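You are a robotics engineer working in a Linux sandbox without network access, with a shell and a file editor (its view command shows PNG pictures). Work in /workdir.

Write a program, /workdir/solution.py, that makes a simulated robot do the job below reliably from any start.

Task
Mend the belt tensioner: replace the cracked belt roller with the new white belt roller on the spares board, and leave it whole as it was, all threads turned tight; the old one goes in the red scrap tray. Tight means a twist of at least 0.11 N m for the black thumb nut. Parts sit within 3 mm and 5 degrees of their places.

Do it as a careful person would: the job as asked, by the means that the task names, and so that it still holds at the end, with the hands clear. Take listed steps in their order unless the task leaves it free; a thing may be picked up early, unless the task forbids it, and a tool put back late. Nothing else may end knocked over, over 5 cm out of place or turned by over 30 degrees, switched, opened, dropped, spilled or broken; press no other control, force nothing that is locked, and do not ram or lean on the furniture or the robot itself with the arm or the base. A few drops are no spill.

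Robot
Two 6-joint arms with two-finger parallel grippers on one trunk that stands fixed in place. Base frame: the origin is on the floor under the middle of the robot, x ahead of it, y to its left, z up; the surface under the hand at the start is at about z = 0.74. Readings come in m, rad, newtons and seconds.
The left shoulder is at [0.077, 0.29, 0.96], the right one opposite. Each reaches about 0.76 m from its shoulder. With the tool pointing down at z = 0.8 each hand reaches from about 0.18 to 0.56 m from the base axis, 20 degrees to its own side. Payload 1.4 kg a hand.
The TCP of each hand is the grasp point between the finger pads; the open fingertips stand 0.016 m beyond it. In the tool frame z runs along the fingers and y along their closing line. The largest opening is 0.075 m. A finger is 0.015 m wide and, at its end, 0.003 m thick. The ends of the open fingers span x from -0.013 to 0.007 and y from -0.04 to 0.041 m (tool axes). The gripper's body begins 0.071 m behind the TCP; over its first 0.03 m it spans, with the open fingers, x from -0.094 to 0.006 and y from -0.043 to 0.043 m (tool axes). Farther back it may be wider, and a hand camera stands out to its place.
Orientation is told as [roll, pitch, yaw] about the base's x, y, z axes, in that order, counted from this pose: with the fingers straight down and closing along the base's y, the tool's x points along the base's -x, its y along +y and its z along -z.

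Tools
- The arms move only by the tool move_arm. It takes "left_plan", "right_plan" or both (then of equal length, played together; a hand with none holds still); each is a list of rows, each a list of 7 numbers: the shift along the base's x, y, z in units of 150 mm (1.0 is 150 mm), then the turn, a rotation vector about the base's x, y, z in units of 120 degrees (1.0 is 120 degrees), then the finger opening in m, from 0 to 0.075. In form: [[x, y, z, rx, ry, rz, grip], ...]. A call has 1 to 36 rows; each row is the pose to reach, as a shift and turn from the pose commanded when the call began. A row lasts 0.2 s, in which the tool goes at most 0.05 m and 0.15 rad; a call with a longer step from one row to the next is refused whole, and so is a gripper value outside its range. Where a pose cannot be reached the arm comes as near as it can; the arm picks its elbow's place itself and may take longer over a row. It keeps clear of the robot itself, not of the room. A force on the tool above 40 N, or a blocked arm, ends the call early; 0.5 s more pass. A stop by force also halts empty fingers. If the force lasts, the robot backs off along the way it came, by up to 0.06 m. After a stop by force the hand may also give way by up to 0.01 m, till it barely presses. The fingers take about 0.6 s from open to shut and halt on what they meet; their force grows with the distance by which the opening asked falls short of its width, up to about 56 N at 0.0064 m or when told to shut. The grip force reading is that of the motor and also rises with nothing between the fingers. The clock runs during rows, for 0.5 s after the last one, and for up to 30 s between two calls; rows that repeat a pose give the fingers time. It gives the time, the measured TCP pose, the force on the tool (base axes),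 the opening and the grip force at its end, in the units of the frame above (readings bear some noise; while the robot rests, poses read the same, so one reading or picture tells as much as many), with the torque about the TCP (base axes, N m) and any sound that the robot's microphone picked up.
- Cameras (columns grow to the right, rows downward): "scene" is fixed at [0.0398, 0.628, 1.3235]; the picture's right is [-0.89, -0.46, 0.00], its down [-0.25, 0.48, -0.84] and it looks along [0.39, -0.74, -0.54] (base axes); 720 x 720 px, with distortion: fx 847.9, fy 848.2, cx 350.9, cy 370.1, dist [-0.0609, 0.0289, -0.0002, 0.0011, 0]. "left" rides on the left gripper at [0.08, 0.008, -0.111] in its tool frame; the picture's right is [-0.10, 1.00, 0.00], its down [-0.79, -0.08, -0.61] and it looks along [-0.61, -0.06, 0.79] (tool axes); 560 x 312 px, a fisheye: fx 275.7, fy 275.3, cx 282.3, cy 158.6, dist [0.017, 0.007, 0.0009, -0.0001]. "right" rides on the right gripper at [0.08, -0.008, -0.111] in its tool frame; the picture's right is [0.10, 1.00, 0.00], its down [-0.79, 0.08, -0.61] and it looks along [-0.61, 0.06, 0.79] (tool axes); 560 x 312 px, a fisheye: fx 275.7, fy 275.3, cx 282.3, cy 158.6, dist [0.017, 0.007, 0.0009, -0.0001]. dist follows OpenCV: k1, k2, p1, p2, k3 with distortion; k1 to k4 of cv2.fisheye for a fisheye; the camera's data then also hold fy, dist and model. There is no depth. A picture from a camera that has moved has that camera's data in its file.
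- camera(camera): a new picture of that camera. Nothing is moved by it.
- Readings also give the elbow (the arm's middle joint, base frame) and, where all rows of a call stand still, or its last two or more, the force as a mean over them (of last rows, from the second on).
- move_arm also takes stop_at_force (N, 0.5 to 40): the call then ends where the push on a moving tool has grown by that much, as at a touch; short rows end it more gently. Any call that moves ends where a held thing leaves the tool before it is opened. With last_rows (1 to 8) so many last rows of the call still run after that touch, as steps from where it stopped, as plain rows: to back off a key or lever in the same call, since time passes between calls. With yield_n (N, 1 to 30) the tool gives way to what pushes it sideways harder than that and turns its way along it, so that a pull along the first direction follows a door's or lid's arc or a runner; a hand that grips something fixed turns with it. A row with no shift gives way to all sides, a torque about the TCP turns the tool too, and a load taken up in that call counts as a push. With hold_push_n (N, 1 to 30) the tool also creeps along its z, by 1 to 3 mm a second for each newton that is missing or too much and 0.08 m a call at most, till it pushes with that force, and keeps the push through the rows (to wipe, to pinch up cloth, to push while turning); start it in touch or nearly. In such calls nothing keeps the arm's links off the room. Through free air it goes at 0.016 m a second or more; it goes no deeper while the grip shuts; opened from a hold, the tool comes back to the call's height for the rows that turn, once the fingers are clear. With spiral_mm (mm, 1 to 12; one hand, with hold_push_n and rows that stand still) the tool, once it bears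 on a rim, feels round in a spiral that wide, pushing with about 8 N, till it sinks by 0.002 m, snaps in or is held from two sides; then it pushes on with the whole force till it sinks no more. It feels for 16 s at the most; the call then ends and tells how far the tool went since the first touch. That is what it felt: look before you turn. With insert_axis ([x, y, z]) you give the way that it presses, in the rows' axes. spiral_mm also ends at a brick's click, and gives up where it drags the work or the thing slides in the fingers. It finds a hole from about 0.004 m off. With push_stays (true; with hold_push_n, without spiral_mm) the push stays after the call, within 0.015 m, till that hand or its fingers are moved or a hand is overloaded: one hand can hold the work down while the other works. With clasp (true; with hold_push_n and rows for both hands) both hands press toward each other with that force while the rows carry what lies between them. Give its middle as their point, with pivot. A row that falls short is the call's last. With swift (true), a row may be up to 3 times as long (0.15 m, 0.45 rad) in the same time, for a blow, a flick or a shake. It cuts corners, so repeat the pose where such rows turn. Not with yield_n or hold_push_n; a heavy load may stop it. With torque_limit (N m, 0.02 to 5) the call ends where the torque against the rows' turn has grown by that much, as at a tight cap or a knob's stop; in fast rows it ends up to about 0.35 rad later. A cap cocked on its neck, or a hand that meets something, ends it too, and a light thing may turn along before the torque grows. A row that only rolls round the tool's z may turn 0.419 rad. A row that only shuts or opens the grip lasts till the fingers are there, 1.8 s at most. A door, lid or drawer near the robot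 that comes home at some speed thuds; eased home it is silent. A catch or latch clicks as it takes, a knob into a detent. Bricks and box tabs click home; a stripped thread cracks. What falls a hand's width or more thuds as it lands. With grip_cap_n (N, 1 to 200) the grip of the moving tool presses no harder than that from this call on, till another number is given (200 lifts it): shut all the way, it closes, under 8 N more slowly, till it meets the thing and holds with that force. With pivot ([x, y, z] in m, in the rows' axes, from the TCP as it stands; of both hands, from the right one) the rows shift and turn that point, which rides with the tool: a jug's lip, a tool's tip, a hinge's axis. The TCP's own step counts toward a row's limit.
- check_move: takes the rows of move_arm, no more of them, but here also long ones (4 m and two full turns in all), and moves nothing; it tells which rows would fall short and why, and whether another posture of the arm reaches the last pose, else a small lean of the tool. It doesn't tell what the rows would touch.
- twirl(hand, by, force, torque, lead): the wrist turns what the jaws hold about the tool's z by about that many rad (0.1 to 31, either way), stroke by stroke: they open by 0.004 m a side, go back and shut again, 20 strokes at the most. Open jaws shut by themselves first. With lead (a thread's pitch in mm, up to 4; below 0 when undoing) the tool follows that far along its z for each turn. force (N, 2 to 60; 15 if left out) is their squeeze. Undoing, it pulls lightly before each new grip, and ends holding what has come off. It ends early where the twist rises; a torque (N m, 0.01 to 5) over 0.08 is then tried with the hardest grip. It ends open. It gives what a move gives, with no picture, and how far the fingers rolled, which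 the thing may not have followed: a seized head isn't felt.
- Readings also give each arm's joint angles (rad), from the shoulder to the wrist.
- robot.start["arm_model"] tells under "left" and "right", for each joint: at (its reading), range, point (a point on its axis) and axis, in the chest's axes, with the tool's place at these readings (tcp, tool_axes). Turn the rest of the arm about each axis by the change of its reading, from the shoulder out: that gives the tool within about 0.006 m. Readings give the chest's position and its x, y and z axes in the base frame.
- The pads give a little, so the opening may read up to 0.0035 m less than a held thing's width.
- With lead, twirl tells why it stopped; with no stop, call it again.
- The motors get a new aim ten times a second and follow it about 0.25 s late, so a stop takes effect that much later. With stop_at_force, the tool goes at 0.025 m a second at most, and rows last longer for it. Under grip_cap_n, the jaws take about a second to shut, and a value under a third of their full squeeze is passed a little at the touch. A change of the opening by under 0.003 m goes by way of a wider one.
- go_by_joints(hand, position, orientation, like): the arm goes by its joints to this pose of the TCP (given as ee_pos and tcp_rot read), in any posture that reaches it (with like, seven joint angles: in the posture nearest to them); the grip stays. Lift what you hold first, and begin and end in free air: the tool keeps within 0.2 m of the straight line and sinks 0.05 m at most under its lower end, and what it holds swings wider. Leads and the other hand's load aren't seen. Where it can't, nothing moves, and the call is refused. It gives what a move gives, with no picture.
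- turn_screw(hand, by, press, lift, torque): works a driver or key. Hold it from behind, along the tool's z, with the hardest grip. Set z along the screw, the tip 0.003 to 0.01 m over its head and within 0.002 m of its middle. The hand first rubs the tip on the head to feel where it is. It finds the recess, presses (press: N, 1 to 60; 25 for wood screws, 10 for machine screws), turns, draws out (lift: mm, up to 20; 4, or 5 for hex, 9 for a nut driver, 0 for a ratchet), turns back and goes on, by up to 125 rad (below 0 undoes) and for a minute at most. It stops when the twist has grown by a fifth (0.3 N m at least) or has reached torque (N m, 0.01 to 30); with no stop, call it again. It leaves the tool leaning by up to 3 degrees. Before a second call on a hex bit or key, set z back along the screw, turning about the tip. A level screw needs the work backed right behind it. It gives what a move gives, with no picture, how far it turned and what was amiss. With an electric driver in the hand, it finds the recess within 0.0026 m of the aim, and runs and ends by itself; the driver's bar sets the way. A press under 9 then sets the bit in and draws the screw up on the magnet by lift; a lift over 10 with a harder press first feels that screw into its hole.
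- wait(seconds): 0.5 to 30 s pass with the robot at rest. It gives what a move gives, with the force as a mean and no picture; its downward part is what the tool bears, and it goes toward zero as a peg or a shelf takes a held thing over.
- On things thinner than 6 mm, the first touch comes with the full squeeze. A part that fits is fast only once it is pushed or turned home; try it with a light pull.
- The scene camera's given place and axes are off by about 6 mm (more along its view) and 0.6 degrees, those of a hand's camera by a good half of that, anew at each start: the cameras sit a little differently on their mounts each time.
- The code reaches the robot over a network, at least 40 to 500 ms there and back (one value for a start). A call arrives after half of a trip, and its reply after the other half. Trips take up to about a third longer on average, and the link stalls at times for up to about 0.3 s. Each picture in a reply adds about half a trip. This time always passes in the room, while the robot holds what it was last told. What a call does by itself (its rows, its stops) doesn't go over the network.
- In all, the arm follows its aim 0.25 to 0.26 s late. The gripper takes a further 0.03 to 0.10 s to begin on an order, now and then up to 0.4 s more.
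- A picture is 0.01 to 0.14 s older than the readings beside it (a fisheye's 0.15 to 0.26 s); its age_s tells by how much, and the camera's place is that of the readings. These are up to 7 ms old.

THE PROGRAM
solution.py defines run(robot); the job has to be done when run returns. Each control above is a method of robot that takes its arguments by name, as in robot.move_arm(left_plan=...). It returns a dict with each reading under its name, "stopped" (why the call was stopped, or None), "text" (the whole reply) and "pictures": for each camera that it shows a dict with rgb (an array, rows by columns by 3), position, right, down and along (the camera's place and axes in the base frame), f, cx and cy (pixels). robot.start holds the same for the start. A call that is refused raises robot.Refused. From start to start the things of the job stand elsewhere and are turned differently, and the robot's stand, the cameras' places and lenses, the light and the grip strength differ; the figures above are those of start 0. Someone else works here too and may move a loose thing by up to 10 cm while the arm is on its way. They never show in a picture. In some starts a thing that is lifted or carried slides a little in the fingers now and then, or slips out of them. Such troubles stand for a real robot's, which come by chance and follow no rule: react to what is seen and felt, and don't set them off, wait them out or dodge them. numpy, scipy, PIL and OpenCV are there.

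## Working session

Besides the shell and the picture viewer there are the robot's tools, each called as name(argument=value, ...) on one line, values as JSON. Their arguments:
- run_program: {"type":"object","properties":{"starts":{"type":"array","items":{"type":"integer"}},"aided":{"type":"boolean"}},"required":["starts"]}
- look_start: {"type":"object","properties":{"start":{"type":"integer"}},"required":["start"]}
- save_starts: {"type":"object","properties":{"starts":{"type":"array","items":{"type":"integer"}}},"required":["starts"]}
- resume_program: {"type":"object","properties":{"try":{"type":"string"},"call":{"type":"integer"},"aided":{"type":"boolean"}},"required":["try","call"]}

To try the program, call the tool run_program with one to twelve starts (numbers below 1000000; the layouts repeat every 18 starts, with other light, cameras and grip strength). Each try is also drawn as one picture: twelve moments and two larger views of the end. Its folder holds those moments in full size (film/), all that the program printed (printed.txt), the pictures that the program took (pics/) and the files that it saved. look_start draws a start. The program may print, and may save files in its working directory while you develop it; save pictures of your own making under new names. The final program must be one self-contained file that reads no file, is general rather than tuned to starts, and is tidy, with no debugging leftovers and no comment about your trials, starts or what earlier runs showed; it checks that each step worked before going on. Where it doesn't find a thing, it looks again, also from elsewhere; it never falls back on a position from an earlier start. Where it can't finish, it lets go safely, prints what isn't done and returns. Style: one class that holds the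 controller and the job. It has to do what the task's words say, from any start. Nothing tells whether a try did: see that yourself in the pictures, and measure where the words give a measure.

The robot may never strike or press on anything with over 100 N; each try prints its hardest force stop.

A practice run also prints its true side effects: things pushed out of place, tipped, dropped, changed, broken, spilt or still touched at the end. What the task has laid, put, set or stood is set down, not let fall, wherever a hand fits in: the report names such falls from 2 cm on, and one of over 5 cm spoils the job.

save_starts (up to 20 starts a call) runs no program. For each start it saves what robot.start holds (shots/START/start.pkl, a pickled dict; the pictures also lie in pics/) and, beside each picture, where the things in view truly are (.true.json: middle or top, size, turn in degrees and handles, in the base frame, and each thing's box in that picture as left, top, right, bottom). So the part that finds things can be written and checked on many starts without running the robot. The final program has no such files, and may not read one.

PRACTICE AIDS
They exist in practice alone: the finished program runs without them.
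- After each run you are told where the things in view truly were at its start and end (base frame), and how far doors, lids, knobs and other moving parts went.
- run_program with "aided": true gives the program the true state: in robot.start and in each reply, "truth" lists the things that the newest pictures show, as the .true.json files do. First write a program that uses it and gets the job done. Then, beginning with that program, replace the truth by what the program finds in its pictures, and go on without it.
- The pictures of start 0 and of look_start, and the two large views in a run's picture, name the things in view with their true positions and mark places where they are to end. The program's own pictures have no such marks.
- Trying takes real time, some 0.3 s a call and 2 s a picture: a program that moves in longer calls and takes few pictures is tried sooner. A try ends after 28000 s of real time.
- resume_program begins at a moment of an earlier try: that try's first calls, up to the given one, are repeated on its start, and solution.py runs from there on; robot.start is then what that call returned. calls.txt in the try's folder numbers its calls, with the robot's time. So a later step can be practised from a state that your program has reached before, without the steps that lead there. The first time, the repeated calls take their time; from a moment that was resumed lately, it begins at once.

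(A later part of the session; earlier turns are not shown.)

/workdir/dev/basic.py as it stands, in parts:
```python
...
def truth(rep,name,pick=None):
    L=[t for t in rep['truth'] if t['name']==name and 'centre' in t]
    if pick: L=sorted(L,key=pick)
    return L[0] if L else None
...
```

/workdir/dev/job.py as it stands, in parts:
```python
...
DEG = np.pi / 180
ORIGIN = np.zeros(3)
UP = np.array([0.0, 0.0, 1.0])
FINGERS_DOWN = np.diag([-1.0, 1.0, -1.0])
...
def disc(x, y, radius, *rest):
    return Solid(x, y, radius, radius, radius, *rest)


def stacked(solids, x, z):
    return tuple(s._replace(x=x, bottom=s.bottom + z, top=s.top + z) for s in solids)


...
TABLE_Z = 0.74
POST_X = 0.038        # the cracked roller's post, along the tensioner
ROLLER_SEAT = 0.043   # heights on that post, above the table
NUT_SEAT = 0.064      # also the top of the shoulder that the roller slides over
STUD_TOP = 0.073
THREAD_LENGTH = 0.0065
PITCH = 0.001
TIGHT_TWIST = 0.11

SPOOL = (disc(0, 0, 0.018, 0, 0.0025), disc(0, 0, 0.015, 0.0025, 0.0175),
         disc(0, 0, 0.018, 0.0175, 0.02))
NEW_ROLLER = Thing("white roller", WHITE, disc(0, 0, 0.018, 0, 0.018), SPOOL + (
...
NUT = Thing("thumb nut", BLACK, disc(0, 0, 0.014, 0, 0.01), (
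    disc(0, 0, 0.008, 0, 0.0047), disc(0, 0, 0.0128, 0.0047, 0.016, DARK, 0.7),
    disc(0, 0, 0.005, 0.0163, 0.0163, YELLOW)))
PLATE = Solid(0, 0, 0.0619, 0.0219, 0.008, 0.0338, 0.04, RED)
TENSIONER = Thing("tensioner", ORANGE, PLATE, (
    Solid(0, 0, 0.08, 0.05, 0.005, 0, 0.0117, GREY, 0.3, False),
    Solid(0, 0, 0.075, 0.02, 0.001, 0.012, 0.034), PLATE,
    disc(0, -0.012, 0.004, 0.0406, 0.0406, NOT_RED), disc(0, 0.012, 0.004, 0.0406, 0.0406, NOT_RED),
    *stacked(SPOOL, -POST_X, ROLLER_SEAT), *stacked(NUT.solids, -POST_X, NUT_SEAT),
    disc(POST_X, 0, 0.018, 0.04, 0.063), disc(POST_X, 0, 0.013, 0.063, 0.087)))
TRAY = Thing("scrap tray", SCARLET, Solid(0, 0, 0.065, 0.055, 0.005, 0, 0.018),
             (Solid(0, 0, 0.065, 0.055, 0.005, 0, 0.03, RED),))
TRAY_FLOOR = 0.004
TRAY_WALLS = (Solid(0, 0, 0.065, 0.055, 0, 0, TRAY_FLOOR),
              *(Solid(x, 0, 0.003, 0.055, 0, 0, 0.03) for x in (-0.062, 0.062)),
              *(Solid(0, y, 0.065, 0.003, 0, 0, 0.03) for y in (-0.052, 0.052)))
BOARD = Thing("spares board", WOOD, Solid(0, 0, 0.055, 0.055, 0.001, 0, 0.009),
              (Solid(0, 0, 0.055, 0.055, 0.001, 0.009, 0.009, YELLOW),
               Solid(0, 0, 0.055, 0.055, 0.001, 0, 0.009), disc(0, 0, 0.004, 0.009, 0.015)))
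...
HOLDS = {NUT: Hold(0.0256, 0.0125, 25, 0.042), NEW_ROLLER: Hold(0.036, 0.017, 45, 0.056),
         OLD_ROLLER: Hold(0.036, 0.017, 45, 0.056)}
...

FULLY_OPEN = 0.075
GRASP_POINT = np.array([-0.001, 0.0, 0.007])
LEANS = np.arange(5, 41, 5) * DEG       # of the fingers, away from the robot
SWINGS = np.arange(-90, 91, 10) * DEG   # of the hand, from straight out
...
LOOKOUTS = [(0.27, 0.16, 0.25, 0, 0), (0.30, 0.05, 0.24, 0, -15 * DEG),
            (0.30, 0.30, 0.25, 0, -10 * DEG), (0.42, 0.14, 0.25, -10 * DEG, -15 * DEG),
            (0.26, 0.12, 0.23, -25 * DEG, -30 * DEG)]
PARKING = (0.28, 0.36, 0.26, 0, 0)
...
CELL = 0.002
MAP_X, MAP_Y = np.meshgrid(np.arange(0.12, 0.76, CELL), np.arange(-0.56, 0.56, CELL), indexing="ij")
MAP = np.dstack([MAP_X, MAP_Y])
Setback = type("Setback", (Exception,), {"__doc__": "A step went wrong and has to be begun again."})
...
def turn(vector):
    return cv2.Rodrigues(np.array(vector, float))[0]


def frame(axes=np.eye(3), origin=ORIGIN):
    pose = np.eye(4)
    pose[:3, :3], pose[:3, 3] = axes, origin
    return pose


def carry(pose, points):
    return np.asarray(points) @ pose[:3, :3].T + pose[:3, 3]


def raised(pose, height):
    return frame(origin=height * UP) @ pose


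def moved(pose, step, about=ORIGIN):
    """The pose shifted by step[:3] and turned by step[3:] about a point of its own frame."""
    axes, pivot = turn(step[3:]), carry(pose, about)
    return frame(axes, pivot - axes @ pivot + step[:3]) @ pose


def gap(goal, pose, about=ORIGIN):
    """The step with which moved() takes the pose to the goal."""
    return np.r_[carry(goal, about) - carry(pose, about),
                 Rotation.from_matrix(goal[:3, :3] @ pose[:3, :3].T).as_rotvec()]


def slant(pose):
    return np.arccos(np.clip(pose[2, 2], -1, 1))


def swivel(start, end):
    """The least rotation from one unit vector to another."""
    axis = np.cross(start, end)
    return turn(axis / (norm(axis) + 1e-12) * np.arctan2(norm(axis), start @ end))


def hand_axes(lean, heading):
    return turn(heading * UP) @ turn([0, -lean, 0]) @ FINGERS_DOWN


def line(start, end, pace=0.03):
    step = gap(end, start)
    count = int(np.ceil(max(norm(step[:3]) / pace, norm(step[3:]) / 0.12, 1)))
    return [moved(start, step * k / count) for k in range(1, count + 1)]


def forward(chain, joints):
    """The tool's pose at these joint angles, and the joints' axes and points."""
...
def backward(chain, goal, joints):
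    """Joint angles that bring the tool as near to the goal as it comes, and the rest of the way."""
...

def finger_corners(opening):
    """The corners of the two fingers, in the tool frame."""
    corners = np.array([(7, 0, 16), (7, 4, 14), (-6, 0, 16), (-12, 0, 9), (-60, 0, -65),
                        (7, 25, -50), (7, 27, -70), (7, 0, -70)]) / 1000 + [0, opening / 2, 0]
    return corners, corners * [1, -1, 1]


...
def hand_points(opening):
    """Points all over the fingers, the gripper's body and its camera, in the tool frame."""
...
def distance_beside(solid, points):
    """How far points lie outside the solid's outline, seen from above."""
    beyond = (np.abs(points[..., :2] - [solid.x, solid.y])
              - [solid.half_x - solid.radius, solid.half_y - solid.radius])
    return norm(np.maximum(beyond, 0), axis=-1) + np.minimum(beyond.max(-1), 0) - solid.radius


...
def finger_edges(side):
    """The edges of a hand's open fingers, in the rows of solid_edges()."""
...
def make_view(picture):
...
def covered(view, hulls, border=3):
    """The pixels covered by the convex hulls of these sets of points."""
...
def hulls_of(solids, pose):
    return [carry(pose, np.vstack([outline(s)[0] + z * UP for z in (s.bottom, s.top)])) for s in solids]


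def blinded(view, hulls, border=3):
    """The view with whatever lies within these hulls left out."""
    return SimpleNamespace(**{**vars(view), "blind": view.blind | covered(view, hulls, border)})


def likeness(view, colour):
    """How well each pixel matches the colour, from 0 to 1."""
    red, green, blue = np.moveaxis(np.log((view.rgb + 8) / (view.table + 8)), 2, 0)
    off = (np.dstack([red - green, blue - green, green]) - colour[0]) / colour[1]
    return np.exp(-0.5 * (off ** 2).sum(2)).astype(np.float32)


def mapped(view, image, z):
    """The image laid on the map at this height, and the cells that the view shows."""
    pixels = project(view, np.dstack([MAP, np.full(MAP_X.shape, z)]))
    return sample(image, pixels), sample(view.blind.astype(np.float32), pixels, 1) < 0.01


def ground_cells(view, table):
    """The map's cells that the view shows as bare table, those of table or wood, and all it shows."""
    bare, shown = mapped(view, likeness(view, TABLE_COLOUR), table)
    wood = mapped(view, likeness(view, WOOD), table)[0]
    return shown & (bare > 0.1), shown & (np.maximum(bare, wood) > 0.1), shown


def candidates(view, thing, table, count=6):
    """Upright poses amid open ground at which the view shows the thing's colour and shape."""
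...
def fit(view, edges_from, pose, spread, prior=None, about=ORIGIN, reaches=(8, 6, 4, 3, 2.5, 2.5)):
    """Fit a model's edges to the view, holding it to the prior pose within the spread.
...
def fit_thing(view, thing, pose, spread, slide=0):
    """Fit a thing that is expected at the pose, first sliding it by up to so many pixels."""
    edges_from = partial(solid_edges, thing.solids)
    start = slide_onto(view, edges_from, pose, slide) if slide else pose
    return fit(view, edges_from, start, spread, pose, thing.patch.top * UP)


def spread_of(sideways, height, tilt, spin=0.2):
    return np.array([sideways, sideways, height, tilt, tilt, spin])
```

```bash
cd /workdir; cp dev/job.py dev/job_part1.py; python3 - <<'E'
s=open('dev/job.py').read()
s=s.replace('''    *stacked(SPOOL, -POST_X, ROLLER_SEAT), *stacked(NUT.solids, -POST_X, NUT_SEAT),
    disc(POST_X, 0, 0.018, 0.04, 0.063), disc(POST_X, 0, 0.013, 0.063, 0.087)))
''','''    *stacked(SPOOL, -POST_X, ROLLER_SEAT), *stacked(NUT.solids, -POST_X, NUT_SEAT),
    disc(POST_X, 0, 0.018, 0.04, 0.063), disc(POST_X, 0, 0.013, 0.063, 0.087)))
''')
s=s.replace('''FULLY_OPEN = 0.075
''','''JOINTS = [0, 1, 3, 4, 5, 6]
ROW_UNITS = np.repeat([0.15, 120 * DEG], 3)
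# An arm's errors: each joint's offset and scale, then a shift and turn of the tool.
ARM_SPREAD = np.repeat([0.035, 0.015, 0.002, 0.005], [6, 6, 3, 3])
TRAVEL_HEIGHT = 0.125
FULLY_OPEN = 0.075
''')
s+='''
# ---------------------------------------------------------------- the controller and the job


class Mender:
    def __init__(self, robot):
        self.robot, self.reading = robot, robot.start
        self.hands = [self.make_hand("left", 1, np.s_[4:22]), self.make_hand("right", -1, np.s_[22:40])]
        # The tensioner's place and heading, followed by the errors of the two arms.
        self.estimate = np.r_[0, 0, TABLE_Z, 0, np.zeros(36)]
        self.doubt = np.diag(np.r_[0, 0, 0.005, 0, ARM_SPREAD, ARM_SPREAD] ** 2)
        self.heading_known = False
        self.stack = {}    # the heights of the parts on the post
        self.places = {}   # the poses of all other things
        self.bare = np.zeros(MAP_X.shape, bool)
        self.tight = False

    def make_hand(self, name, side, terms):
        model = self.reading["arm_model"][name]
        chest = frame(np.transpose(self.reading["chest axes"]), self.reading["chest position"])
        axes = np.array(model["axis"])[JOINTS] @ chest[:3, :3].T
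        tool_axes = Rotation.from_matrix(np.transpose(model["tool_axes"])).as_matrix()
        chain = SimpleNamespace(axes=axes / norm(axes, axis=1, keepdims=True),
                                points=carry(chest, model["point"])[JOINTS],
                                zero=np.array(model["at"])[JOINTS],
                                tool=chest @ frame(tool_axes, model["tcp"]))
        hand = SimpleNamespace(name=name, side=side, terms=terms, chain=chain,
                               limits=np.array(model["range"])[JOINTS], opening=FULLY_OPEN,
                               mount=None, table=None, held=None, grip=None, parked=False)
        hand.command = hand.last_fix = self.read(hand)
        return hand

    # ------------------------------------------------------------ where things are

    def read(self, hand):
        """The tool's pose as the motors tell it."""
        axes = Rotation.from_euler("xyz", self.reading[f"{hand.name}_tcp_rot"]).as_matrix()
        return frame(axes @ FINGERS_DOWN, self.reading[f"{hand.name}_ee_pos"])

    def joints(self, hand):
        return np.array(self.reading[f"{hand.name}_joint angles"])[JOINTS]

    def width(self, hand):
        return self.reading[f"{hand.name}_gripper_width"]

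    def twist(self, hand):
        return self.reading[f"{hand.name}_torque"][2]

    def correction(self, hand, joints, change=0):
        """What takes the pose that is read at these joint angles to the true one."""
        offset, scale, rest = (self.estimate + change)[hand.terms].reshape(3, 6)
        true = forward(hand.chain, joints + offset + scale * (joints - hand.chain.zero))[0]
        return moved(true, rest) @ inv(forward(hand.chain, joints)[0])

    def tool(self, hand):
        return self.correction(hand, self.joints(hand)) @ self.read(hand)

    def solve(self, hand, goal):
        """The joint readings at which the tool is truly at the goal, and by how much it misses."""
        offset, scale, _ = self.estimate[hand.terms].reshape(3, 6)
        zero = hand.chain.zero
        joints, miss = backward(hand.chain, goal, zero)
        return zero + (joints - offset - zero) / (1 + scale), miss

    def aim(self, hand, goal):
        return inv(self.correction(hand, self.solve(hand, goal)[0])) @ goal

    @property
    def table(self):
        return self.estimate[2]

    def tensioner(self, change=0):
        x, y, z, heading = (self.estimate + change)[:4]
        return frame(turn(heading * UP), [x, y, z])

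    def on_post(self, height):
        return self.tensioner() @ frame(origin=[POST_X, 0, height])

    def pose_of(self, thing):
        return self.on_post(self.stack[thing]) if thing in self.stack else self.places[thing]

    def held_height(self, hand):
        """How high above the table the held part's underside is."""
        return (self.tool(hand) @ hand.grip)[2, 3] - self.table

    def holds(self, hand, part):
        return -0.005 < self.width(hand) - HOLDS[part].width < 0.003

    def obstacles(self):
        """Every known solid on the table, with the pose of the thing that it belongs to."""
        things = {TENSIONER: self.tensioner(), **self.places}
        return [(solid, pose) for thing, pose in things.items()
                for solid in (TRAY_WALLS if thing is TRAY else thing.solids) if solid.top > solid.bottom]

    def in_tray(self, part):
        if part not in self.places or TRAY not in self.places:
            return False
        middle = carry(inv(self.places[TRAY]) @ self.places[part], part.patch.top / 2 * UP)
        return distance_beside(TRAY.patch, middle) < -0.01

    # ------------------------------------------------------------ moving

    def play(self, hand, poses, opening=None, **options):
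        """Command the arm through these poses. Gives the reason if it was stopped."""
        hand.opening = hand.opening if opening is None else opening
        for first in range(0, len(poses), 36):
            batch = poses[first:first + 36]
            rows = [[*(gap(pose, hand.command) / ROW_UNITS).tolist(), hand.opening] for pose in batch]
            self.reading = self.robot.move_arm(**{f"{hand.name}_plan": rows}, **options)
            hand.command = self.read(hand) if self.reading["stopped"] else batch[-1]
            if self.reading["stopped"]:
                return self.reading["stopped"]
        return None

    def check_hold(self, hand):
        if hand.held and not self.holds(hand, hand.held):
            raise Setback(f"the {hand.held.name} slipped out of the fingers")

    def move(self, hand, goals, opening=None, pace=0.03, lag=ORIGIN, rest=3, **options):
        """Take the tool through these true poses and let it come to rest."""
        poses = [hand.command]
        for goal in goals:
            poses += line(poses[-1], frame(origin=lag) @ self.aim(hand, goal), pace)
        stopped = self.play(hand, poses[1:] + poses[-1:] * rest, opening, **options)
        self.check_hold(hand)
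        if stopped and not options:
            raise Setback(f"the {hand.name} arm was stopped")
        return stopped

    def lag(self, hand):
        return hand.command[:3, 3] - self.read(hand)[:3, 3]

    def glide(self, hand, goal, opening=None):
        """A short, slow move that makes up for how far the soft arm trails its command."""
        self.move(hand, [goal], opening, pace=0.006, lag=self.lag(hand))

    def travel(self, hand, goal, opening=None):
        """Go to the goal above everything on the table, with the other arm out of the way."""
        for other in self.hands:
            if other is not hand:
                self.park(other)
        self.cross(hand, goal, opening)

    def cross(self, hand, goal, opening=None):
        hand.parked = False
        ends = [raised(pose, max(0, self.table + TRAVEL_HEIGHT - pose[2, 3]))
                for pose in (self.tool(hand), goal)]
        self.move(hand, ends + [goal], opening)
        if norm(self.lag(hand)) > 0.008 and self.strain(hand, goal) < np.inf:
            hand.command = self.read(hand)

    def station(self, hand, x, y, height, lean, heading):
        return frame(hand_axes(lean, hand.side * heading), [x, hand.side * y, self.table + height])

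    def park(self, hand):
        if not hand.parked:
            self.cross(hand, self.station(hand, *PARKING))
            hand.parked = True

    def press(self, hand, rows, **options):
        """Let the held part sink with a light push, or with options feel for its hole."""
        stopped = self.play(hand, [hand.command] * rows, insert_axis=[0, 0, -1], hold_push_n=3, **options)
        if not stopped:
            # The push leaves the command deeper than told; a stop sets it to the reading.
            lifts = [raised(hand.command, 0.001 * k) for k in range(1, 7)]
            self.play(hand, lifts, stop_at_force=0.5)
            hand.command = self.read(hand)
        self.check_hold(hand)

    def clamp(self, hand, part, force=None):
        self.play(hand, [hand.command], 0.0, grip_cap_n=force or HOLDS[part].force)
        if not self.holds(hand, part):
            self.play(hand, [hand.command] * 3)
        if not self.holds(hand, part):
            raise Setback(f"the fingers missed the {part.name}")

    def release(self, hand, part):
        hand.held = None
        self.play(hand, [hand.command], HOLDS[part].opening)

    # ------------------------------------------------------------ planning

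    def facing(self, hand, pose, swing):
        """A round part's pose, spun so that it heads away from the arm's base by the swing."""
        x, y = pose[:2, 3] - hand.chain.points[0, :2]
        return frame(swivel(UP, pose[:3, 2]) @ turn((np.arctan2(y, x) + swing) * UP), pose[:3, 3])

    def strain(self, hand, goal):
        """How awkward a pose is for the arm; infinite if it is out of reach."""
        joints, miss = self.solve(hand, goal)
        links = np.diff(forward(hand.chain, joints)[2][1:4], axis=0)
        stretch = norm(links.sum(0)) / norm(links, axis=1).sum()
        room = min((joints - hand.limits[:, 0]).min(), (hand.limits[:, 1] - joints).min())
        if miss > 0.001 or stretch > 0.975 or room < 0.08:
            return np.inf
        return np.exp((stretch - 0.94) / 0.025) + 2 * np.exp(-room / 0.15) + 0.2 * joints[-1] ** 2

    def crowding(self, part, pose, tool):
        """How near a hand round the part comes to other things; infinite if it would touch them."""
        points = hand_points(HOLDS[part].opening)
        margins = 0.08 * norm(points - GRASP_POINT, axis=1) - 0.004
        points, middle = carry(tool, points), carry(pose, part.patch.top / 2 * UP)
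        gaps = [(points[:, 2] - min(pose[2, 3], middle[2] - 0.005) - margins).min()]
        for solid, place in self.obstacles():
            local = carry(inv(place), np.vstack([points, middle]))
            beside = distance_beside(solid, local)
            if beside[-1] > 0 and place[2, 3] + solid.top > pose[2, 3]:
                over = np.maximum(local[:-1, 2] - solid.top, 0)
                gaps.append((np.hypot(np.maximum(beside[:-1], 0), over) - margins.clip(0.002)).min())
        return np.inf if min(gaps) < 0 else 2 * np.exp(-gaps[0] / 0.004) + 4 * np.exp(-min(gaps[1:], default=1) / 0.01)

    def cost(self, hand, part, pose, grip, swing):
        """The cost of having the part in this grip at this pose, with the hand swung so far."""
        pose = self.facing(hand, pose, swing)
        tool = pose @ inv(grip)
        cost = self.crowding(part, pose, tool)
        for height in (0, 0.04):
            if cost < np.inf:
                cost += self.strain(hand, raised(tool, height)) / 2
        return cost + ((np.pi - slant(tool) - 10 * DEG) / (25 * DEG)) ** 2

    def best_swing(self, hand, part, pose, grip):
        return min((self.cost(hand, part, pose, grip, swing), swing) for swing in SWINGS[::2])

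    def plan_carry(self, part, goal):
        """The hand, grip and swing with which to pick the part up so that it can be put at the goal."""
        plans = []
        for hand in self.hands:
            for grip in (grip_on(part, lean) for lean in LEANS):
                cost, swing = self.best_swing(hand, part, self.pose_of(part), grip)
                if cost < np.inf:
                    plans.append((cost + self.best_swing(hand, part, goal, grip)[0], hand, grip, swing))
        cost, *plan = min(plans, key=lambda plan: plan[0], default=[np.inf])
        return plan if cost < np.inf else None

    def plan_strokes(self, hands, grips):
        """The hand, the grip and the range of swings with which to turn the nut on the post."""
        plans = []
        for hand in hands:
            for grip in grips:
                costs = [self.cost(hand, NUT, self.on_post(NUT_SEAT), grip, swing) for swing in SWINGS]
                plans += [(np.mean(costs[first:first + span + 1]) + 30 / span, hand, grip,
                           SWINGS[first], SWINGS[first + span])
                          for span in range(3, 14) for first in range(len(SWINGS) - span)]
        cost, *plan = min(plans, key=lambda plan: plan[0])
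        if cost == np.inf:
            raise Setback("no hand can turn the thumb nut where it is")
        return plan

    def free_spot(self, hand, part, grip):
        """A bare place on the table that this hand reaches, and if possible the other one too."""
        room = distance_transform_edt(self.bare) * CELL
        for solid, place in self.obstacles():
            room = np.minimum(room, distance_beside(solid, carry(inv(place), np.dstack([MAP, room]))))
        costs = (norm(MAP - self.on_post(0)[:2, 3], axis=2) / 0.1 + 8 * np.exp(-room / 0.03))[::10, ::10]
        costs[room[::10, ::10] < 0.035] = np.inf
        spots = []
        for index in np.argsort(costs, axis=None)[:40]:
            spot = frame(origin=[*MAP[::10, ::10].reshape(-1, 2)[index], self.table])
            cost = costs.flat[index] + self.best_swing(hand, part, spot, grip)[0]
            others = [self.cost(other, part, spot, grip_on(part, 20 * DEG), 0) for other in self.hands]
            spots.append((cost + min(max(others), 3) / 2, spot))
        cost, spot = min(spots, key=lambda spot: spot[0])
        if cost == np.inf:
            raise Setback(f"there is no room to put the {part.name} down")
        return spot

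    # ------------------------------------------------------------ seeing

    def shoot(self, hand):
        view = make_view(self.robot.camera(camera=hand.name)["pictures"][hand.name])
        view.hand, view.joints, view.read = hand, self.joints(hand), self.read(hand)
        view.opening, view.pose = self.width(hand), inv(view.read) @ view.pose
        return view

    def calibrate(self, hand, views):
        """Find from the open fingers how the camera sits, and the table's colour as it sees it."""
        edges = finger_edges(hand.side)
        sights = [fit(view, lambda eye: edges, np.eye(4), np.repeat([0.003, 0.004], 3),
                      reaches=(12, 8, 5, 3, 2.5)) for view in views]
        steps = [gap(sight.pose, np.eye(4)) for sight in sights if sight.quality > 0.7]
        if not steps:
            raise Setback(f"the {hand.name} camera does not show its fingers")
        hand.mount = inv(moved(np.eye(4), np.median(steps, axis=0))) @ views[0].pose
        colours = [mapped(view, view.rgb, self.table) for view in map(self.develop, views)]
        middle = (MAP_X > 0.2) & (MAP_X < 0.55) & (np.abs(MAP_Y) < 0.4)
        hand.table = np.median(np.vstack([rgb[shown & middle] for rgb, shown in colours]), axis=0)

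    def develop(self, view):
        """The view from its true place, with the hand left out."""
        hand = view.hand
        tool = self.correction(hand, view.joints) @ view.read
        view = altered(view, pose=tool @ hand.mount, tool=tool, table=hand.table)
        return blinded(view, [carry(tool, points) for points in (*finger_corners(view.opening), BODY)])

    def unobstructed(self, view, thing, pose):
        """The view without the held part and without whatever stands before a thing at this pose."""
        hand, hulls = view.hand, []
        if hand.held:
            hulls += hulls_of(hand.held.solids, view.tool @ hand.grip)
        middle = carry(pose, thing.patch.top * UP)
        for solid, place in self.obstacles():
            foot = carry(inv(place), middle)
            eye = carry(inv(place), view.pose[:3, 3])
            nearer = distance_beside(solid, eye) < norm((eye - foot)[:2]) - 0.01
            if thing is not TENSIONER and thing not in self.stack and nearer \\
                    and distance_beside(solid, foot) > 0.005 and solid.top > 0.01 \\
                    and place is not self.places.get(thing):
                hulls += hulls_of([solid], place)
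        return blinded(view, hulls)

    def fix(self, shot, slide):
        """Refine the arm's errors and the tensioner's place from a shot. Tells whether it was seen."""
        hand, view = shot.hand, self.develop(shot)
        view = self.unobstructed(view, TENSIONER, self.tensioner())
        sight = fit_thing(view, TENSIONER, self.tensioner(), spread_of(0.02, 0.02, 0.1), slide)
        if sight.quality < 0.7 or sight.count < 60:
            return False
        read = inv(self.correction(hand, shot.joints)) @ sight.pose

        def miss(change):
            return gap(self.correction(hand, shot.joints, change) @ read, self.tensioner(change),
                       PLATE.top * UP)

        step = gap(shot.read, hand.last_fix)
        way = min(1, norm(step[:3]) / 0.1 + norm(step[3:]))
        drift = np.zeros(40)
        drift[[0, 1, 3]] = np.square([0.0002, 0.0002, 0.002])
        drift[hand.terms][12:] = np.repeat([0.0005 ** 2 + way * 0.0015 ** 2, 0.001 ** 2 + way * 0.003 ** 2], 3)
        noise = 2 * inv(sight.information) + np.diag(np.repeat([0.0002, 0.002], 3) ** 2)
        misses = miss(0)
        rates = np.transpose([miss(1e-5 * unit) - misses for unit in np.eye(40)]) / 1e-5
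        for shove in (0, 1):
            drift[[0, 1, 3]] += shove * np.square([0.03, 0.03, 0.3])
            doubt = self.doubt + np.diag(drift)
            weight = inv(rates @ doubt @ rates.T + noise)
            if misses @ weight @ misses < 40 and (not shove or sight.count > 90):
                gain = doubt @ rates.T @ weight
                change = -gain @ misses
                self.estimate += change - gain @ (miss(change) - misses - rates @ change)
                self.doubt, hand.last_fix = doubt - gain @ rates @ doubt, shot.read
                return True
        return False

    def look(self, hand, slide=10):
        """A new view, after following the held part and the tensioner in it."""
        shot = self.shoot(hand)
        if hand.held:
            self.follow_grip(self.develop(shot))
        fixed = self.fix(shot, slide)
        return altered(self.develop(shot), fixed=fixed)

    def look_at_post(self, hand):
        view = self.look(hand)
        if not view.fixed:
            raise Setback("the tensioner is not where it was")
        return view

    def follow_grip(self, view):
        """Find how the held part sits now; it can slide between the pads and pivot about them."""
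        hand = view.hand
        sight = fit_thing(altered(view, pose=hand.mount), hand.held, hand.grip,
                          np.array([0.002, 0.0005, 0.001, 0.02, 0.1, 0.02]), 10)
        if sight.quality > 0.5:
            hand.grip = sight.pose

    def sight_loose(self, view, thing, pose, slide):
        """Fit a thing that lies about. One that is nearly level stands flat."""
        view = self.unobstructed(view, thing, pose)
        sight = fit_thing(view, thing, pose, spread_of(0.02, 0.005, 0.3 if thing in HOLDS else 0.02), slide)
        if slant(sight.pose) < 9 * DEG:
            level = frame(swivel(sight.pose[:3, 2], UP) @ sight.pose[:3, :3], sight.pose[:3, 3])
            sight = fit_thing(view, thing, level, spread_of(0.01, 0.002, 0.002))
        return sight

    def locate(self, view, thing, slide=0):
        """Find a thing anew, near where it is thought to be."""
        if thing in self.stack:
            if not view.fixed:
                raise Setback("the tensioner is not where it was")
            if thing is not NUT:
                return
            sight = fit_thing(view, thing, self.pose_of(thing), spread_of(0.0005, 0.004, 0.01))
            self.stack[thing] = sight.pose[2, 3] - self.table
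        else:
            sight = self.sight_loose(view, thing, self.places[thing], slide)
            self.places[thing] = sight.pose
        if sight.quality < 0.55:
            raise Setback(f"the {thing.name} is not where it was")

    def best_sighting(self, views, thing, tolerance):
        """The place at which the views agree best that the thing is, if at least two of them do."""
        sightings = []
        for number, view in enumerate(views):
            for pose in candidates(view, thing, self.table):
                if thing is TENSIONER:
                    sights = [fit_thing(view, thing, pose @ frame(turn(spin * UP)),
                                        spread_of(0.02, 0.02, 0.1), 12) for spin in (0, np.pi)]
                else:
                    sights = [self.sight_loose(view, thing, pose, 8)]
                sightings += [(number, sight) for sight in sights if sight.quality > 0.65 and sight.count > 40]
        best, most = None, 0
        for _, sight in sightings:
            votes = {}
            for number, other in sightings:
                step = gap(other.pose, sight.pose)
                if norm(step[:3]) < tolerance and (thing is not TENSIONER or abs(step[5]) < 0.3):
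                    votes[number] = max(votes.get(number, 0), other.quality ** 4)
            score = sum(votes.values()) + 0.01 * sight.quality * sight.count
            if len(votes) > 1 and score > most:
                best, most = sight.pose, score
        return best

    def survey(self, nudge):
        """Look over the whole table with both hands and find everything anew."""
        shots = []
        for hand in self.hands:
            for x, y, *rest in LOOKOUTS:
                self.travel(hand, self.station(hand, x + nudge[0], y + nudge[1], *rest), FULLY_OPEN)
                shots.append(self.shoot(hand))
            if hand.mount is None:
                self.calibrate(hand, shots[-len(LOOKOUTS):])
        self.places, self.stack = {}, {}
        pose = self.best_sighting([self.develop(shot) for shot in shots], TENSIONER, 0.04)
        if pose is None:
            raise Setback("the tensioner was not found")
        heading = np.arctan2(pose[1, 0], pose[0, 0])
        if self.heading_known and np.cos(heading - self.estimate[3]) < 0:
            heading += np.pi
        self.estimate[[0, 1, 3]] = *pose[:2, 3], heading
        self.doubt[[0, 1, 3], [0, 1, 3]] += np.square([0.05, 0.05, 0.3])
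        views = []
        for shot in shots:
            self.fix(shot, 25)
            views.append(self.develop(shot))
        self.bare = np.any([ground_cells(view, self.table)[0] for view in views], axis=0)
        views = [blinded(view, hulls_of(TENSIONER.solids[2:], self.tensioner())) for view in views]
        self.inspect_post()
        for thing in (TRAY, BOARD, NEW_ROLLER, OLD_ROLLER, NUT):
            pose = None if thing in self.stack else self.best_sighting(views, thing, 0.015)
            if pose is not None:
                self.places[thing] = pose

    def view_post(self):
        """Go to look at the post from close by."""
        pose, grips = self.on_post(0.11), [grip_on(NUT, lean) for lean in LEANS]
        _, hand, grip = min(((self.cost(hand, NUT, pose, grip, 0), hand, grip)
                             for hand in self.hands for grip in grips), key=lambda plan: plan[0])
        self.travel(hand, self.facing(hand, pose, 0) @ inv(grip), FULLY_OPEN)
        return self.look_at_post(hand)

    def inspect_post(self):
        """Find which parts are on the post, and how high they sit."""
        view = self.view_post()
        if not self.heading_known:
            browns = [share_of(view, OLD_ROLLER, self.tensioner() @ frame(origin=[x, 0, ROLLER_SEAT]))
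                      for x in (POST_X, -POST_X)]
            self.heading_known = True
            if browns[1] > browns[0]:
                self.estimate[3] += np.pi
                view = self.view_post()
        self.stack = {}
        rollers = [(share_of(view, roller, self.on_post(height)), roller, height)
                   for roller in (OLD_ROLLER, NEW_ROLLER) for height in (ROLLER_SEAT, NUT_SEAT)]
        share, roller, height = max(rollers, key=lambda found: found[0])
        if share > 0.5:
            self.stack[roller] = height
        sights = [fit_thing(view, NUT, self.on_post(height), spread_of(0.0005, 0.004, 0.01))
                  for height in (NUT_SEAT, NUT_SEAT + 0.004, STUD_TOP)]
        sight = max(sights, key=lambda sight: sight.quality)
        if sight.quality > 0.7 and share_of(view, NUT, sight.pose) > 0.5:
            self.stack[NUT] = sight.pose[2, 3] - self.table

    # ------------------------------------------------------------ handling

    def approach(self, hand, part, grip, swing):
        """Bring the open fingers down round the part, looking at it on the way."""
        def around(height):
            return self.facing(hand, self.pose_of(part), swing) @ frame(origin=height * UP) @ inv(grip)

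        start = around(0.04)
        self.travel(hand, raised(start, max(0, self.table + 0.11 - start[2, 3])), HOLDS[part].opening)
        self.locate(self.look(hand), part, 20)
        for height in (0.03, 0.018, 0):
            self.glide(hand, around(height))
            before = self.pose_of(part)
            self.locate(self.look(hand), part)
            if norm(gap(self.pose_of(part), before)[:2]) > 0.006:
                raise Setback(f"the {part.name} has moved")

    def take(self, hand, part, swing):
        """Note that the part, which is between the shut fingers, is now carried."""
        hand.grip = inv(self.tool(hand)) @ self.facing(hand, self.pose_of(part), swing)
        hand.grip[1, 3] -= carry(hand.grip, HOLDS[part].height * UP)[1]
        hand.held = part

    def lift(self, hand):
        """Draw the held part straight up, clear of whatever it stood on."""
        part, axis = hand.held, (self.tool(hand) @ hand.grip)[:3, 2]
        rise = STUD_TOP + 0.012 - self.held_height(hand) if part in self.stack else 0.02
        self.stack.pop(part, None)
        self.places.pop(part, None)
        self.glide(hand, frame(origin=rise * axis) @ self.tool(hand))
        self.look(hand)

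    def pick(self, part, hand, grip, swing):
        self.approach(hand, part, grip, swing)
        self.clamp(hand, part)
        self.take(hand, part, swing)
        self.lift(hand)

    def fetch(self, part, goal):
        """Pick the part up with a hand that can take it to the goal, by way of the table if need be."""
        for _ in range(2):
            plan = self.plan_carry(part, goal)
            if plan:
                self.pick(part, *plan)
                return plan[0]
            plan = self.plan_carry(part, self.pose_of(part))
            if not plan:
                break
            self.pick(part, *plan)
            self.set_aside(plan[0])
        raise Setback(f"the {part.name} is out of reach")

    def carrying(self, hand, pose, swing):
        """The tool's pose that has the held part at this pose."""
        return self.facing(hand, pose, swing) @ inv(hand.grip)

    def swing_for(self, hand, pose):
        cost, swing = self.best_swing(hand, hand.held, pose, hand.grip)
        if cost == np.inf:
            raise Setback(f"the {hand.held.name} cannot be put down as it is held")
        return swing

    def withdraw(self, hand):
        self.move(hand, [raised(self.tool(hand), 0.035)], pace=0.01)

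    def put_down(self, hand, spot, swing):
        """Lower the held part till it stands at the spot, let go and see it there."""
        part = hand.held
        self.glide(hand, self.carrying(hand, raised(spot, 0.02), swing))
        self.look(hand)
        self.glide(hand, self.carrying(hand, raised(spot, 0.005), swing))
        self.press(hand, 5)
        self.places[part] = frame(origin=[*(self.tool(hand) @ hand.grip)[:2, 3], spot[2, 3]])
        self.release(hand, part)
        self.withdraw(hand)
        self.locate(self.look(hand), part, 10)

    def set_aside(self, hand):
        """Stand the held part on a place that is seen to be bare."""
        for _ in range(4):
            spot = self.free_spot(hand, hand.held, hand.grip)
            swing = self.swing_for(hand, spot)
            self.travel(hand, self.carrying(hand, raised(spot, 0.09), swing))
            view = self.look(hand)
            bare, _, shown = ground_cells(self.unobstructed(view, hand.held, spot), self.table)
            near = shown & (norm(MAP - spot[:2, 3], axis=2) < 0.03)
            if (near & ~bare).sum() < 0.2 * near.sum() + 1:
                self.put_down(hand, spot, swing)
                return
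            self.bare &= ~near
        raise Setback(f"there is no room to put the {hand.held.name} down")

    def slip_over_stud(self, hand, swing, deep_enough):
        """Lower the held part over the stud until its underside is deep enough."""
        def over_stud(height):
            return self.carrying(hand, self.on_post(STUD_TOP + height), swing)

        self.travel(hand, over_stud(0.035))
        for _ in range(4):
            for height in (0.02, 0.01, 0.003):
                self.look_at_post(hand)
                self.glide(hand, over_stud(height))
            self.look_at_post(hand)
            self.press(hand, 12 if hand.held is NEW_ROLLER else 4)
            for _ in range(2):
                if self.held_height(hand) > deep_enough:
                    self.press(hand, 3, spiral_mm=5)
            self.look_at_post(hand)
            if self.held_height(hand) < deep_enough:
                return
            self.move(hand, [raised(self.tool(hand), STUD_TOP + 0.035 - self.held_height(hand))], pace=0.006)
        raise Setback(f"the {hand.held.name} does not go onto the post")

    def stroke(self, hand, grip, start, end, rise=0, **options):
        """Swing the hand round the nut, following its thread."""
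        swings = np.linspace(start, end, int(abs(end - start) / (6.5 * DEG)) + 2)[1:]
        if hand.opening == 0:
            heights = self.stack[NUT] + (swings - start) / (2 * np.pi) * PITCH
        else:
            heights = np.full(len(swings), self.stack[NUT])
        self.stack[NUT] = max(heights[-1], NUT_SEAT)
        return self.move(hand, [self.facing(hand, self.on_post(height + rise), swing) @ inv(grip)
                                for height, swing in zip(heights, swings)], **options)

    def regrip(self, hand, grip, start, end, force=None):
        """Let go of the nut, swing back, see how high it is and grip it again."""
        self.release(hand, NUT)
        self.stroke(hand, grip, start, end)
        self.locate(self.look(hand), NUT)
        self.clamp(hand, NUT, force)

    # ------------------------------------------------------------ the job

    def remove_nut(self):
        hand, grip, first, last = self.plan_strokes(self.hands, [grip_on(NUT, lean) for lean in LEANS])
        self.approach(hand, NUT, grip, first)
        self.clamp(hand, NUT, LOOSENING_GRIP)
        self.tight = False
        for _ in range(int(10 * 2 * np.pi / (last - first))):
            self.stroke(hand, grip, first, last, rest=0)
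            if self.stack[NUT] > NUT_SEAT + THREAD_LENGTH - 0.0007 and self.comes_off(hand, last):
                self.lift(hand)
                self.set_aside(hand)
                return
            self.regrip(hand, grip, last, first)
        raise Setback("the thumb nut does not come off")

    def comes_off(self, hand, swing):
        """Pull lightly at the nut and see whether it rises above its thread."""
        command, goal = hand.command, raised(self.tool(hand), 0.003)
        self.take(hand, NUT, swing)
        for _ in range(2):
            self.glide(hand, goal)
        view = self.develop(self.shoot(hand))
        base = fit_thing(view, TENSIONER, self.tensioner(), spread_of(0.02, 0.02, 0.1))
        nut = fit_thing(view, NUT, base.pose @ frame(origin=[POST_X, 0, self.held_height(hand)]),
                        spread_of(0.0005, 0.004, 0.02))
        height = (inv(base.pose) @ nut.pose)[2, 3]
        if min(base.quality, nut.quality) > 0.55 and height > NUT_SEAT + THREAD_LENGTH + 0.0015:
            return True
        hand.held = None
        self.play(hand, [command])
        return False

    def scrap_old_roller(self):
        def floor():
            return frame(origin=carry(self.places[TRAY], TRAY_FLOOR * UP))

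        hand = self.fetch(OLD_ROLLER, floor())
        swing = self.swing_for(hand, floor())
        self.travel(hand, self.carrying(hand, raised(floor(), 0.1), swing))
        self.locate(self.look(hand), TRAY, 20)
        self.put_down(hand, floor(), swing)
        if not self.in_tray(OLD_ROLLER):
            raise Setback("the cracked roller is not in the tray")

    def fit_new_roller(self):
        seat = self.on_post(ROLLER_SEAT)
        hand = self.fetch(NEW_ROLLER, seat)
        self.slip_over_stud(hand, self.swing_for(hand, seat), ROLLER_SEAT + 0.005)
        self.release(hand, NEW_ROLLER)
        self.withdraw(hand)
        self.inspect_post()
        if self.stack.get(NEW_ROLLER) != ROLLER_SEAT:
            raise Setback("the white roller is not on its seat")

    def start_nut(self):
        """Put the nut on the stud and turn it into its thread."""
        hand = self.fetch(NUT, self.on_post(NUT_SEAT))
        _, grip, last, first = self.plan_strokes([hand], [hand.grip])
        self.slip_over_stud(hand, first, STUD_TOP - 0.0005)
        self.stack[NUT] = self.held_height(hand)
        self.stroke(hand, hand.grip, first, last, rise=-0.003, rest=0)
        self.release(hand, NUT)
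        self.withdraw(hand)

    def screw_nut_down(self):
        hand, grip, last, first = self.plan_strokes(self.hands, [grip_on(NUT, lean) for lean in LEANS])
        self.approach(hand, NUT, grip, first)
        self.clamp(hand, NUT)
        for _ in range(int(10 * 2 * np.pi / (first - last))):
            stopped = self.stroke(hand, grip, first, last, rest=0, torque_limit=0.15)
            now = self.swing_of(hand, grip)
            self.regrip(hand, grip, now, first)
            if stopped and self.stack[NUT] < NUT_SEAT + 0.001 and self.tighten(hand, grip, first, last):
                self.release(hand, NUT)
                self.withdraw(hand)
                self.tight = True
                return
        raise Setback("the thumb nut does not come tight")

    def swing_of(self, hand, grip):
        return gap(self.tool(hand) @ grip, self.facing(hand, self.on_post(0), 0))[5]

    def tighten(self, hand, grip, first, last):
        """Turn the seated nut on in small steps until it bears twice the twist that is asked."""
        self.stroke(hand, grip, first, first - 3 * DEG, rest=0)
        swings = np.arange(first - 3 * DEG, last, -4 * DEG)
        for start, end in zip(swings, swings[1:]):
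            self.stroke(hand, grip, start, end, rest=0)
            if self.twist(hand) > 0.33:
                self.stroke(hand, grip, end, end - 4 * DEG, rest=0)
                return True
        self.regrip(hand, grip, swings[-1], first)
        return False

    def undone(self):
        """What is still to be done, in the order of the work."""
        fitted = self.stack.get(NEW_ROLLER) == ROLLER_SEAT
        steps = [(NUT in self.stack and not fitted, self.remove_nut, "take the thumb nut off"),
                 (not self.in_tray(OLD_ROLLER), self.scrap_old_roller, "put the cracked roller in the tray"),
                 (not fitted, self.fit_new_roller, "fit the white roller"),
                 (NUT not in self.stack, self.start_nut, "put the thumb nut back"),
                 (not self.tight, self.screw_nut_down, "turn the thumb nut tight")]
        return [(step, words) for needed, step, words in steps if needed]

    def let_go(self):
        """Leave both hands open and empty, setting down whatever they still hold."""
        for hand in self.hands:
            if hand.held and self.holds(hand, hand.held):
                self.set_aside(hand)
            hand.held = None
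            if hand.opening < FULLY_OPEN and not hand.parked:
                self.play(hand, [hand.command], max(hand.opening, self.width(hand) + 0.015, 0.042))
                self.withdraw(hand)

    def work(self):
        for attempt in range(ATTEMPTS):
            try:
                self.let_go()
                self.survey(0.03 * min(attempt, 1) * np.array([np.cos(2.4 * attempt), np.sin(2.4 * attempt)]))
                missing = [thing.name for thing in (TRAY, *HOLDS) if thing not in {**self.places, **self.stack}]
                if missing:
                    raise Setback(f"the {missing[0]} was not found")
                while self.undone():
                    self.undone()[0][0]()
                break
            except (Setback, self.robot.Refused) as trouble:
                print(f"Looking again, since {trouble}.")
        for hand in self.hands:
            self.park(hand)
        for _, words in self.undone():
            print(f"Not done: {words}.")


def run(robot):
    Mender(robot).work()
'''
s=s.replace('''def finger_corners(opening):''','''def grip_on(part, lean):
    """The part's pose in the frame of a tool that holds it with this lean."""
    axes = hand_axes(lean, 0)
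    return inv(frame(axes, HOLDS[part].height * UP - axes @ GRASP_POINT))


def finger_corners(opening):''')
s=s.replace('''def blinded(view, hulls, border=3):
    """The view with whatever lies within these hulls left out."""
    return SimpleNamespace(**{**vars(view), "blind": view.blind | covered(view, hulls, border)})
''','''def altered(view, **changes):
    return SimpleNamespace(**{**vars(view), **changes})


def blinded(view, hulls, border=3):
    """The view with whatever lies within these hulls left out."""
    return altered(view, blind=view.blind | covered(view, hulls, border))
''')
s=s.replace('''def mapped(view, image, z):''','''def share_of(view, part, pose):
    """The share of a part's outline that has the part's colour."""
    inside = covered(view, hulls_of(part.solids[1:2], pose), 0) & ~view.blind
    return np.mean(likeness(view, part.colour)[inside] > 0.02) if inside.any() else 0


def mapped(view, image, z):''')
s=s.replace('''LEANS = np''','''BODY = np.array([(x, y, z) for x in (-0.094, 0.008) for y in np.linspace(-0.07, 0.07, 5)
                 for z in (-0.058, -0.1)])
LEANS = np''')
s=s.replace('''TIGHT_TWIST = 0.11
''','''TIGHT_TWIST = 0.11
LOOSENING_GRIP = 40
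ATTEMPTS = 8
''')
open('dev/job.py','w').write(s)
E
cat > dev/wrap.py <<'E'
"""Development wrapper: logs every call and compares with the truth."""
import sys,os,pickle,time,traceback; sys.path.insert(0,'/workdir/dev')
import job; from job import *
np.set_printoptions(suppress=True,linewidth=220,precision=1)
OUT=open('log.txt','a'); T0=time.time()
def log(*a): print(*a,file=OUT,flush=True)
SC=np.array([1e3]*3+[57.3]*3)
NAMES={NUT:'black thumb nut',NEW_ROLLER:'white belt roller',OLD_ROLLER:'cracked belt roller',TRAY:'red scrap tray',BOARD:'spares board',TENSIONER:'tensioner base'}
MID={NUT:.008,NEW_ROLLER:.01,OLD_ROLLER:.01,TRAY:.015,BOARD:.0075}
class Proxy:
    def __init__(s,r,n=0): s._r=r; s.n=n; s.start=r.start; s.Refused=r.Refused; s.truth=None; s.pics=0
    def __getattr__(s,k):
        f=getattr(s._r,k)
        def g(*a,**kw):
            s.n+=1; r=f(*a,**kw)
            if k=='camera': s.truth=r.get('truth'); s.pics+=1; s.pic=r['pictures'][kw['camera']]
            return r
        return g
def state(m):
    d={k:v for k,v in m.__dict__.items() if k!='robot'}; d['reading']={k:v for k,v in m.reading.items() if k!='pictures'}; return d
class Dev(Mender):
    depth=0
    def say(s,*a): log(f'{s.robot.n:4d} {s.reading["time_s"]:6.0f}'+' '*Dev.depth,*a)
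    def truth_of(s,thing,near=None):
        T=[t for t in s.robot.truth or [] if t['name']==NAMES[thing] and 'centre' in t]
        if not T: return None
        return min(T,key=lambda t:norm(np.array(t['centre'])-near)) if near is not None else T[0]
    def true_base(s):
        t=s.truth_of(TENSIONER)
        if t: s.tb=frame(turn([0,0,t['yaw']*DEG]),[*t['centre'][:2],t['foot_top_z'][0]])
        return getattr(s,'tb',None)
    def versus(s,thing,pose):
        tb=s.true_base()
        if tb is None: return ''
        p=carry(tb@inv(s.tensioner())@pose,MID[thing]*UP); t=s.truth_of(thing,p)
        return '' if t is None else f"err {(p-t['centre'])*1e3} true rel post {(np.array(t['centre'])-carry(tb,[POST_X,0,MID[thing]]))*1e3} tilt {slant(pose)/DEG:.0f}/{t['tilt']}"
    def shoot(s,hand):
        v=Mender.shoot(s,hand); os.makedirs('v',exist_ok=True)
        pickle.dump(dict(pic=s.robot.pic,hand=hand.name,state=state(s),truth=s.robot.truth),open(f'v/{s.robot.n:04d}.pkl','wb')); return v
    def fix(s,shot,slide):
        before=s.develop(shot).tool; t0=s.tensioner(); r=Mender.fix(s,shot,slide)
        s.say('fix',r,f'q {LAST[0].quality:.2f}/{LAST[0].count}','tool',gap(s.develop(shot).tool,before)*SC,'base',(gap(s.tensioner(),t0)*SC)[[0,1,2,5]]); return r
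    def follow_grip(s,view):
        h=view.hand; g=h.grip; Mender.follow_grip(s,view); s.say('grip',f'q {LAST[0].quality:.2f}/{LAST[0].count}',gap(LAST[0].pose,g,HOLDS[h.held].height*UP)*SC)
    def look(s,hand,*a,**k):
        v=Mender.look(s,hand,*a,**k)
        if hand.held: p=s.tool(hand)@hand.grip; s.say('held',hand.held.name,'est rel post',(p[:3,3]-s.on_post(0)[:3,3])*1e3,s.versus(hand.held,p))
        return v
    def locate(s,view,thing,*a,**k):
        try: Mender.locate(s,view,thing,*a,**k)
        finally: s.say('locate',thing.name,f'q {LAST[0].quality:.2f}/{LAST[0].count} z {(s.pose_of(thing)[2,3]-s.table)*1e3:.1f}',s.versus(thing,s.pose_of(thing)))
    def play(s,hand,poses,opening=None,**o):
        r=Mender.play(s,hand,poses,opening,**o); l=s.reading
        extra=[x for x in l['text'].split('\n') if 'since the first' in x or 'sound' in x or 'short' in x]
        s.say('.',hand.name[0],len(poses),{k:v for k,v in o.items() if k!='insert_axis'} or '','at',(carry(s.tool(hand),GRASP_POINT)-s.on_post(0)[:3,3])*1e3,'lag',s.lag(hand)*1e3,'F',l[hand.name+'_contact_force'],'Tz',l[hand.name+'_torque'][2],'w',round(s.width(hand)*1e3,1),l[hand.name+'_grasp_force'],(r or '')[:70],*extra); return r
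LAST=[None]; _fit=job.fit
def fit_(*a,**k): LAST[0]=_fit(*a,**k); return LAST[0]
job.fit=fit_
def short(x):
    if isinstance(x,Thing): return x.name
    if isinstance(x,SimpleNamespace): return getattr(x,'name','view')
    if isinstance(x,np.ndarray) and x.shape==(4,4): return f'<{x[:3,3]*1e3} {min(slant(x),np.pi-slant(x))/DEG:.0f}>'
    if isinstance(x,(list,tuple)): return '['+' '.join(map(short,x[:5]))+']'
    if isinstance(x,float): return f'{x:.3f}'
    return str(x)
def traced(name,ck):
    f=getattr(Mender,name)
    def g(s,*a,**k):
        if ck: pickle.dump((s.robot.n,state(s)),open(f'ck_{s.robot.n:04d}_{name}.pkl','wb'))
        s.say('>'*(1+2*ck),name,*map(short,a)); Dev.depth+=1
        try: r=f(s,*a,**k)
        except Exception as e:
            if not getattr(e,'told',0): s.say('!!!',type(e).__name__,e); e.told=1
            raise
        finally: Dev.depth-=1
        if r is not None: s.say('<',name,short(r))
        if name in('survey','inspect_post'): s.say('STATE',{t.name:round(h*1e3,1) for t,h in s.stack.items()},{t.name:short(p) for t,p in s.places.items()},short(s.tensioner()),round(s.estimate[3]/DEG))
        return r
    setattr(Dev,name,g)
for n in 'survey remove_nut scrap_old_roller fit_new_roller start_nut screw_nut_down'.split(): traced(n,True)
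for n in 'plan_carry plan_strokes free_spot inspect_post approach lift put_down set_aside slip_over_stud comes_off tighten let_go'.split():
    if hasattr(Mender,n): traced(n,False)
def revive(d,robot,cls=Dev):
    """Things are rebuilt from the current module, so old checkpoints stay usable."""
    m=cls.__new__(cls); m.__dict__.update(d); m.robot=robot; by={t.name:t for t in NAMES}
    m.stack={by[t.name]:v for t,v in m.stack.items()}; m.places={by[t.name]:v for t,v in m.places.items()}
    for h in m.hands: h.held=h.held and by[h.held.name]
    return m
def go(robot,ck=None,body=None):
    try:
        if ck: n,d=pickle.load(open(ck,'rb')); m=revive(d,Proxy(robot,n))
        else: m=Dev(Proxy(robot))
        body(m) if body else m.work()
        m.say('END real',round(time.time()-T0),'cpu',round(time.process_time()))
    except Exception: log(traceback.format_exc()); print(traceback.format_exc()[-300:])
E
cat > solution.py <<'E'
import sys; sys.path.insert(0,'/workdir/dev')
from wrap import *
def run(robot):
    def body(m):
        m.survey(np.zeros(2))
        m.plan_strokes(m.hands,[grip_on(NUT,l) for l in LEANS])
        for th in(NEW_ROLLER,):
            plan=m.plan_carry(th,m.on_post(ROLLER_SEAT))
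            m.pick(th,*plan); m.set_aside(plan[0])
    go(robot,body=body)
E
python3 -c "
import sys; sys.path.insert(0,'dev'); import job"
```

```text
(no output)
```

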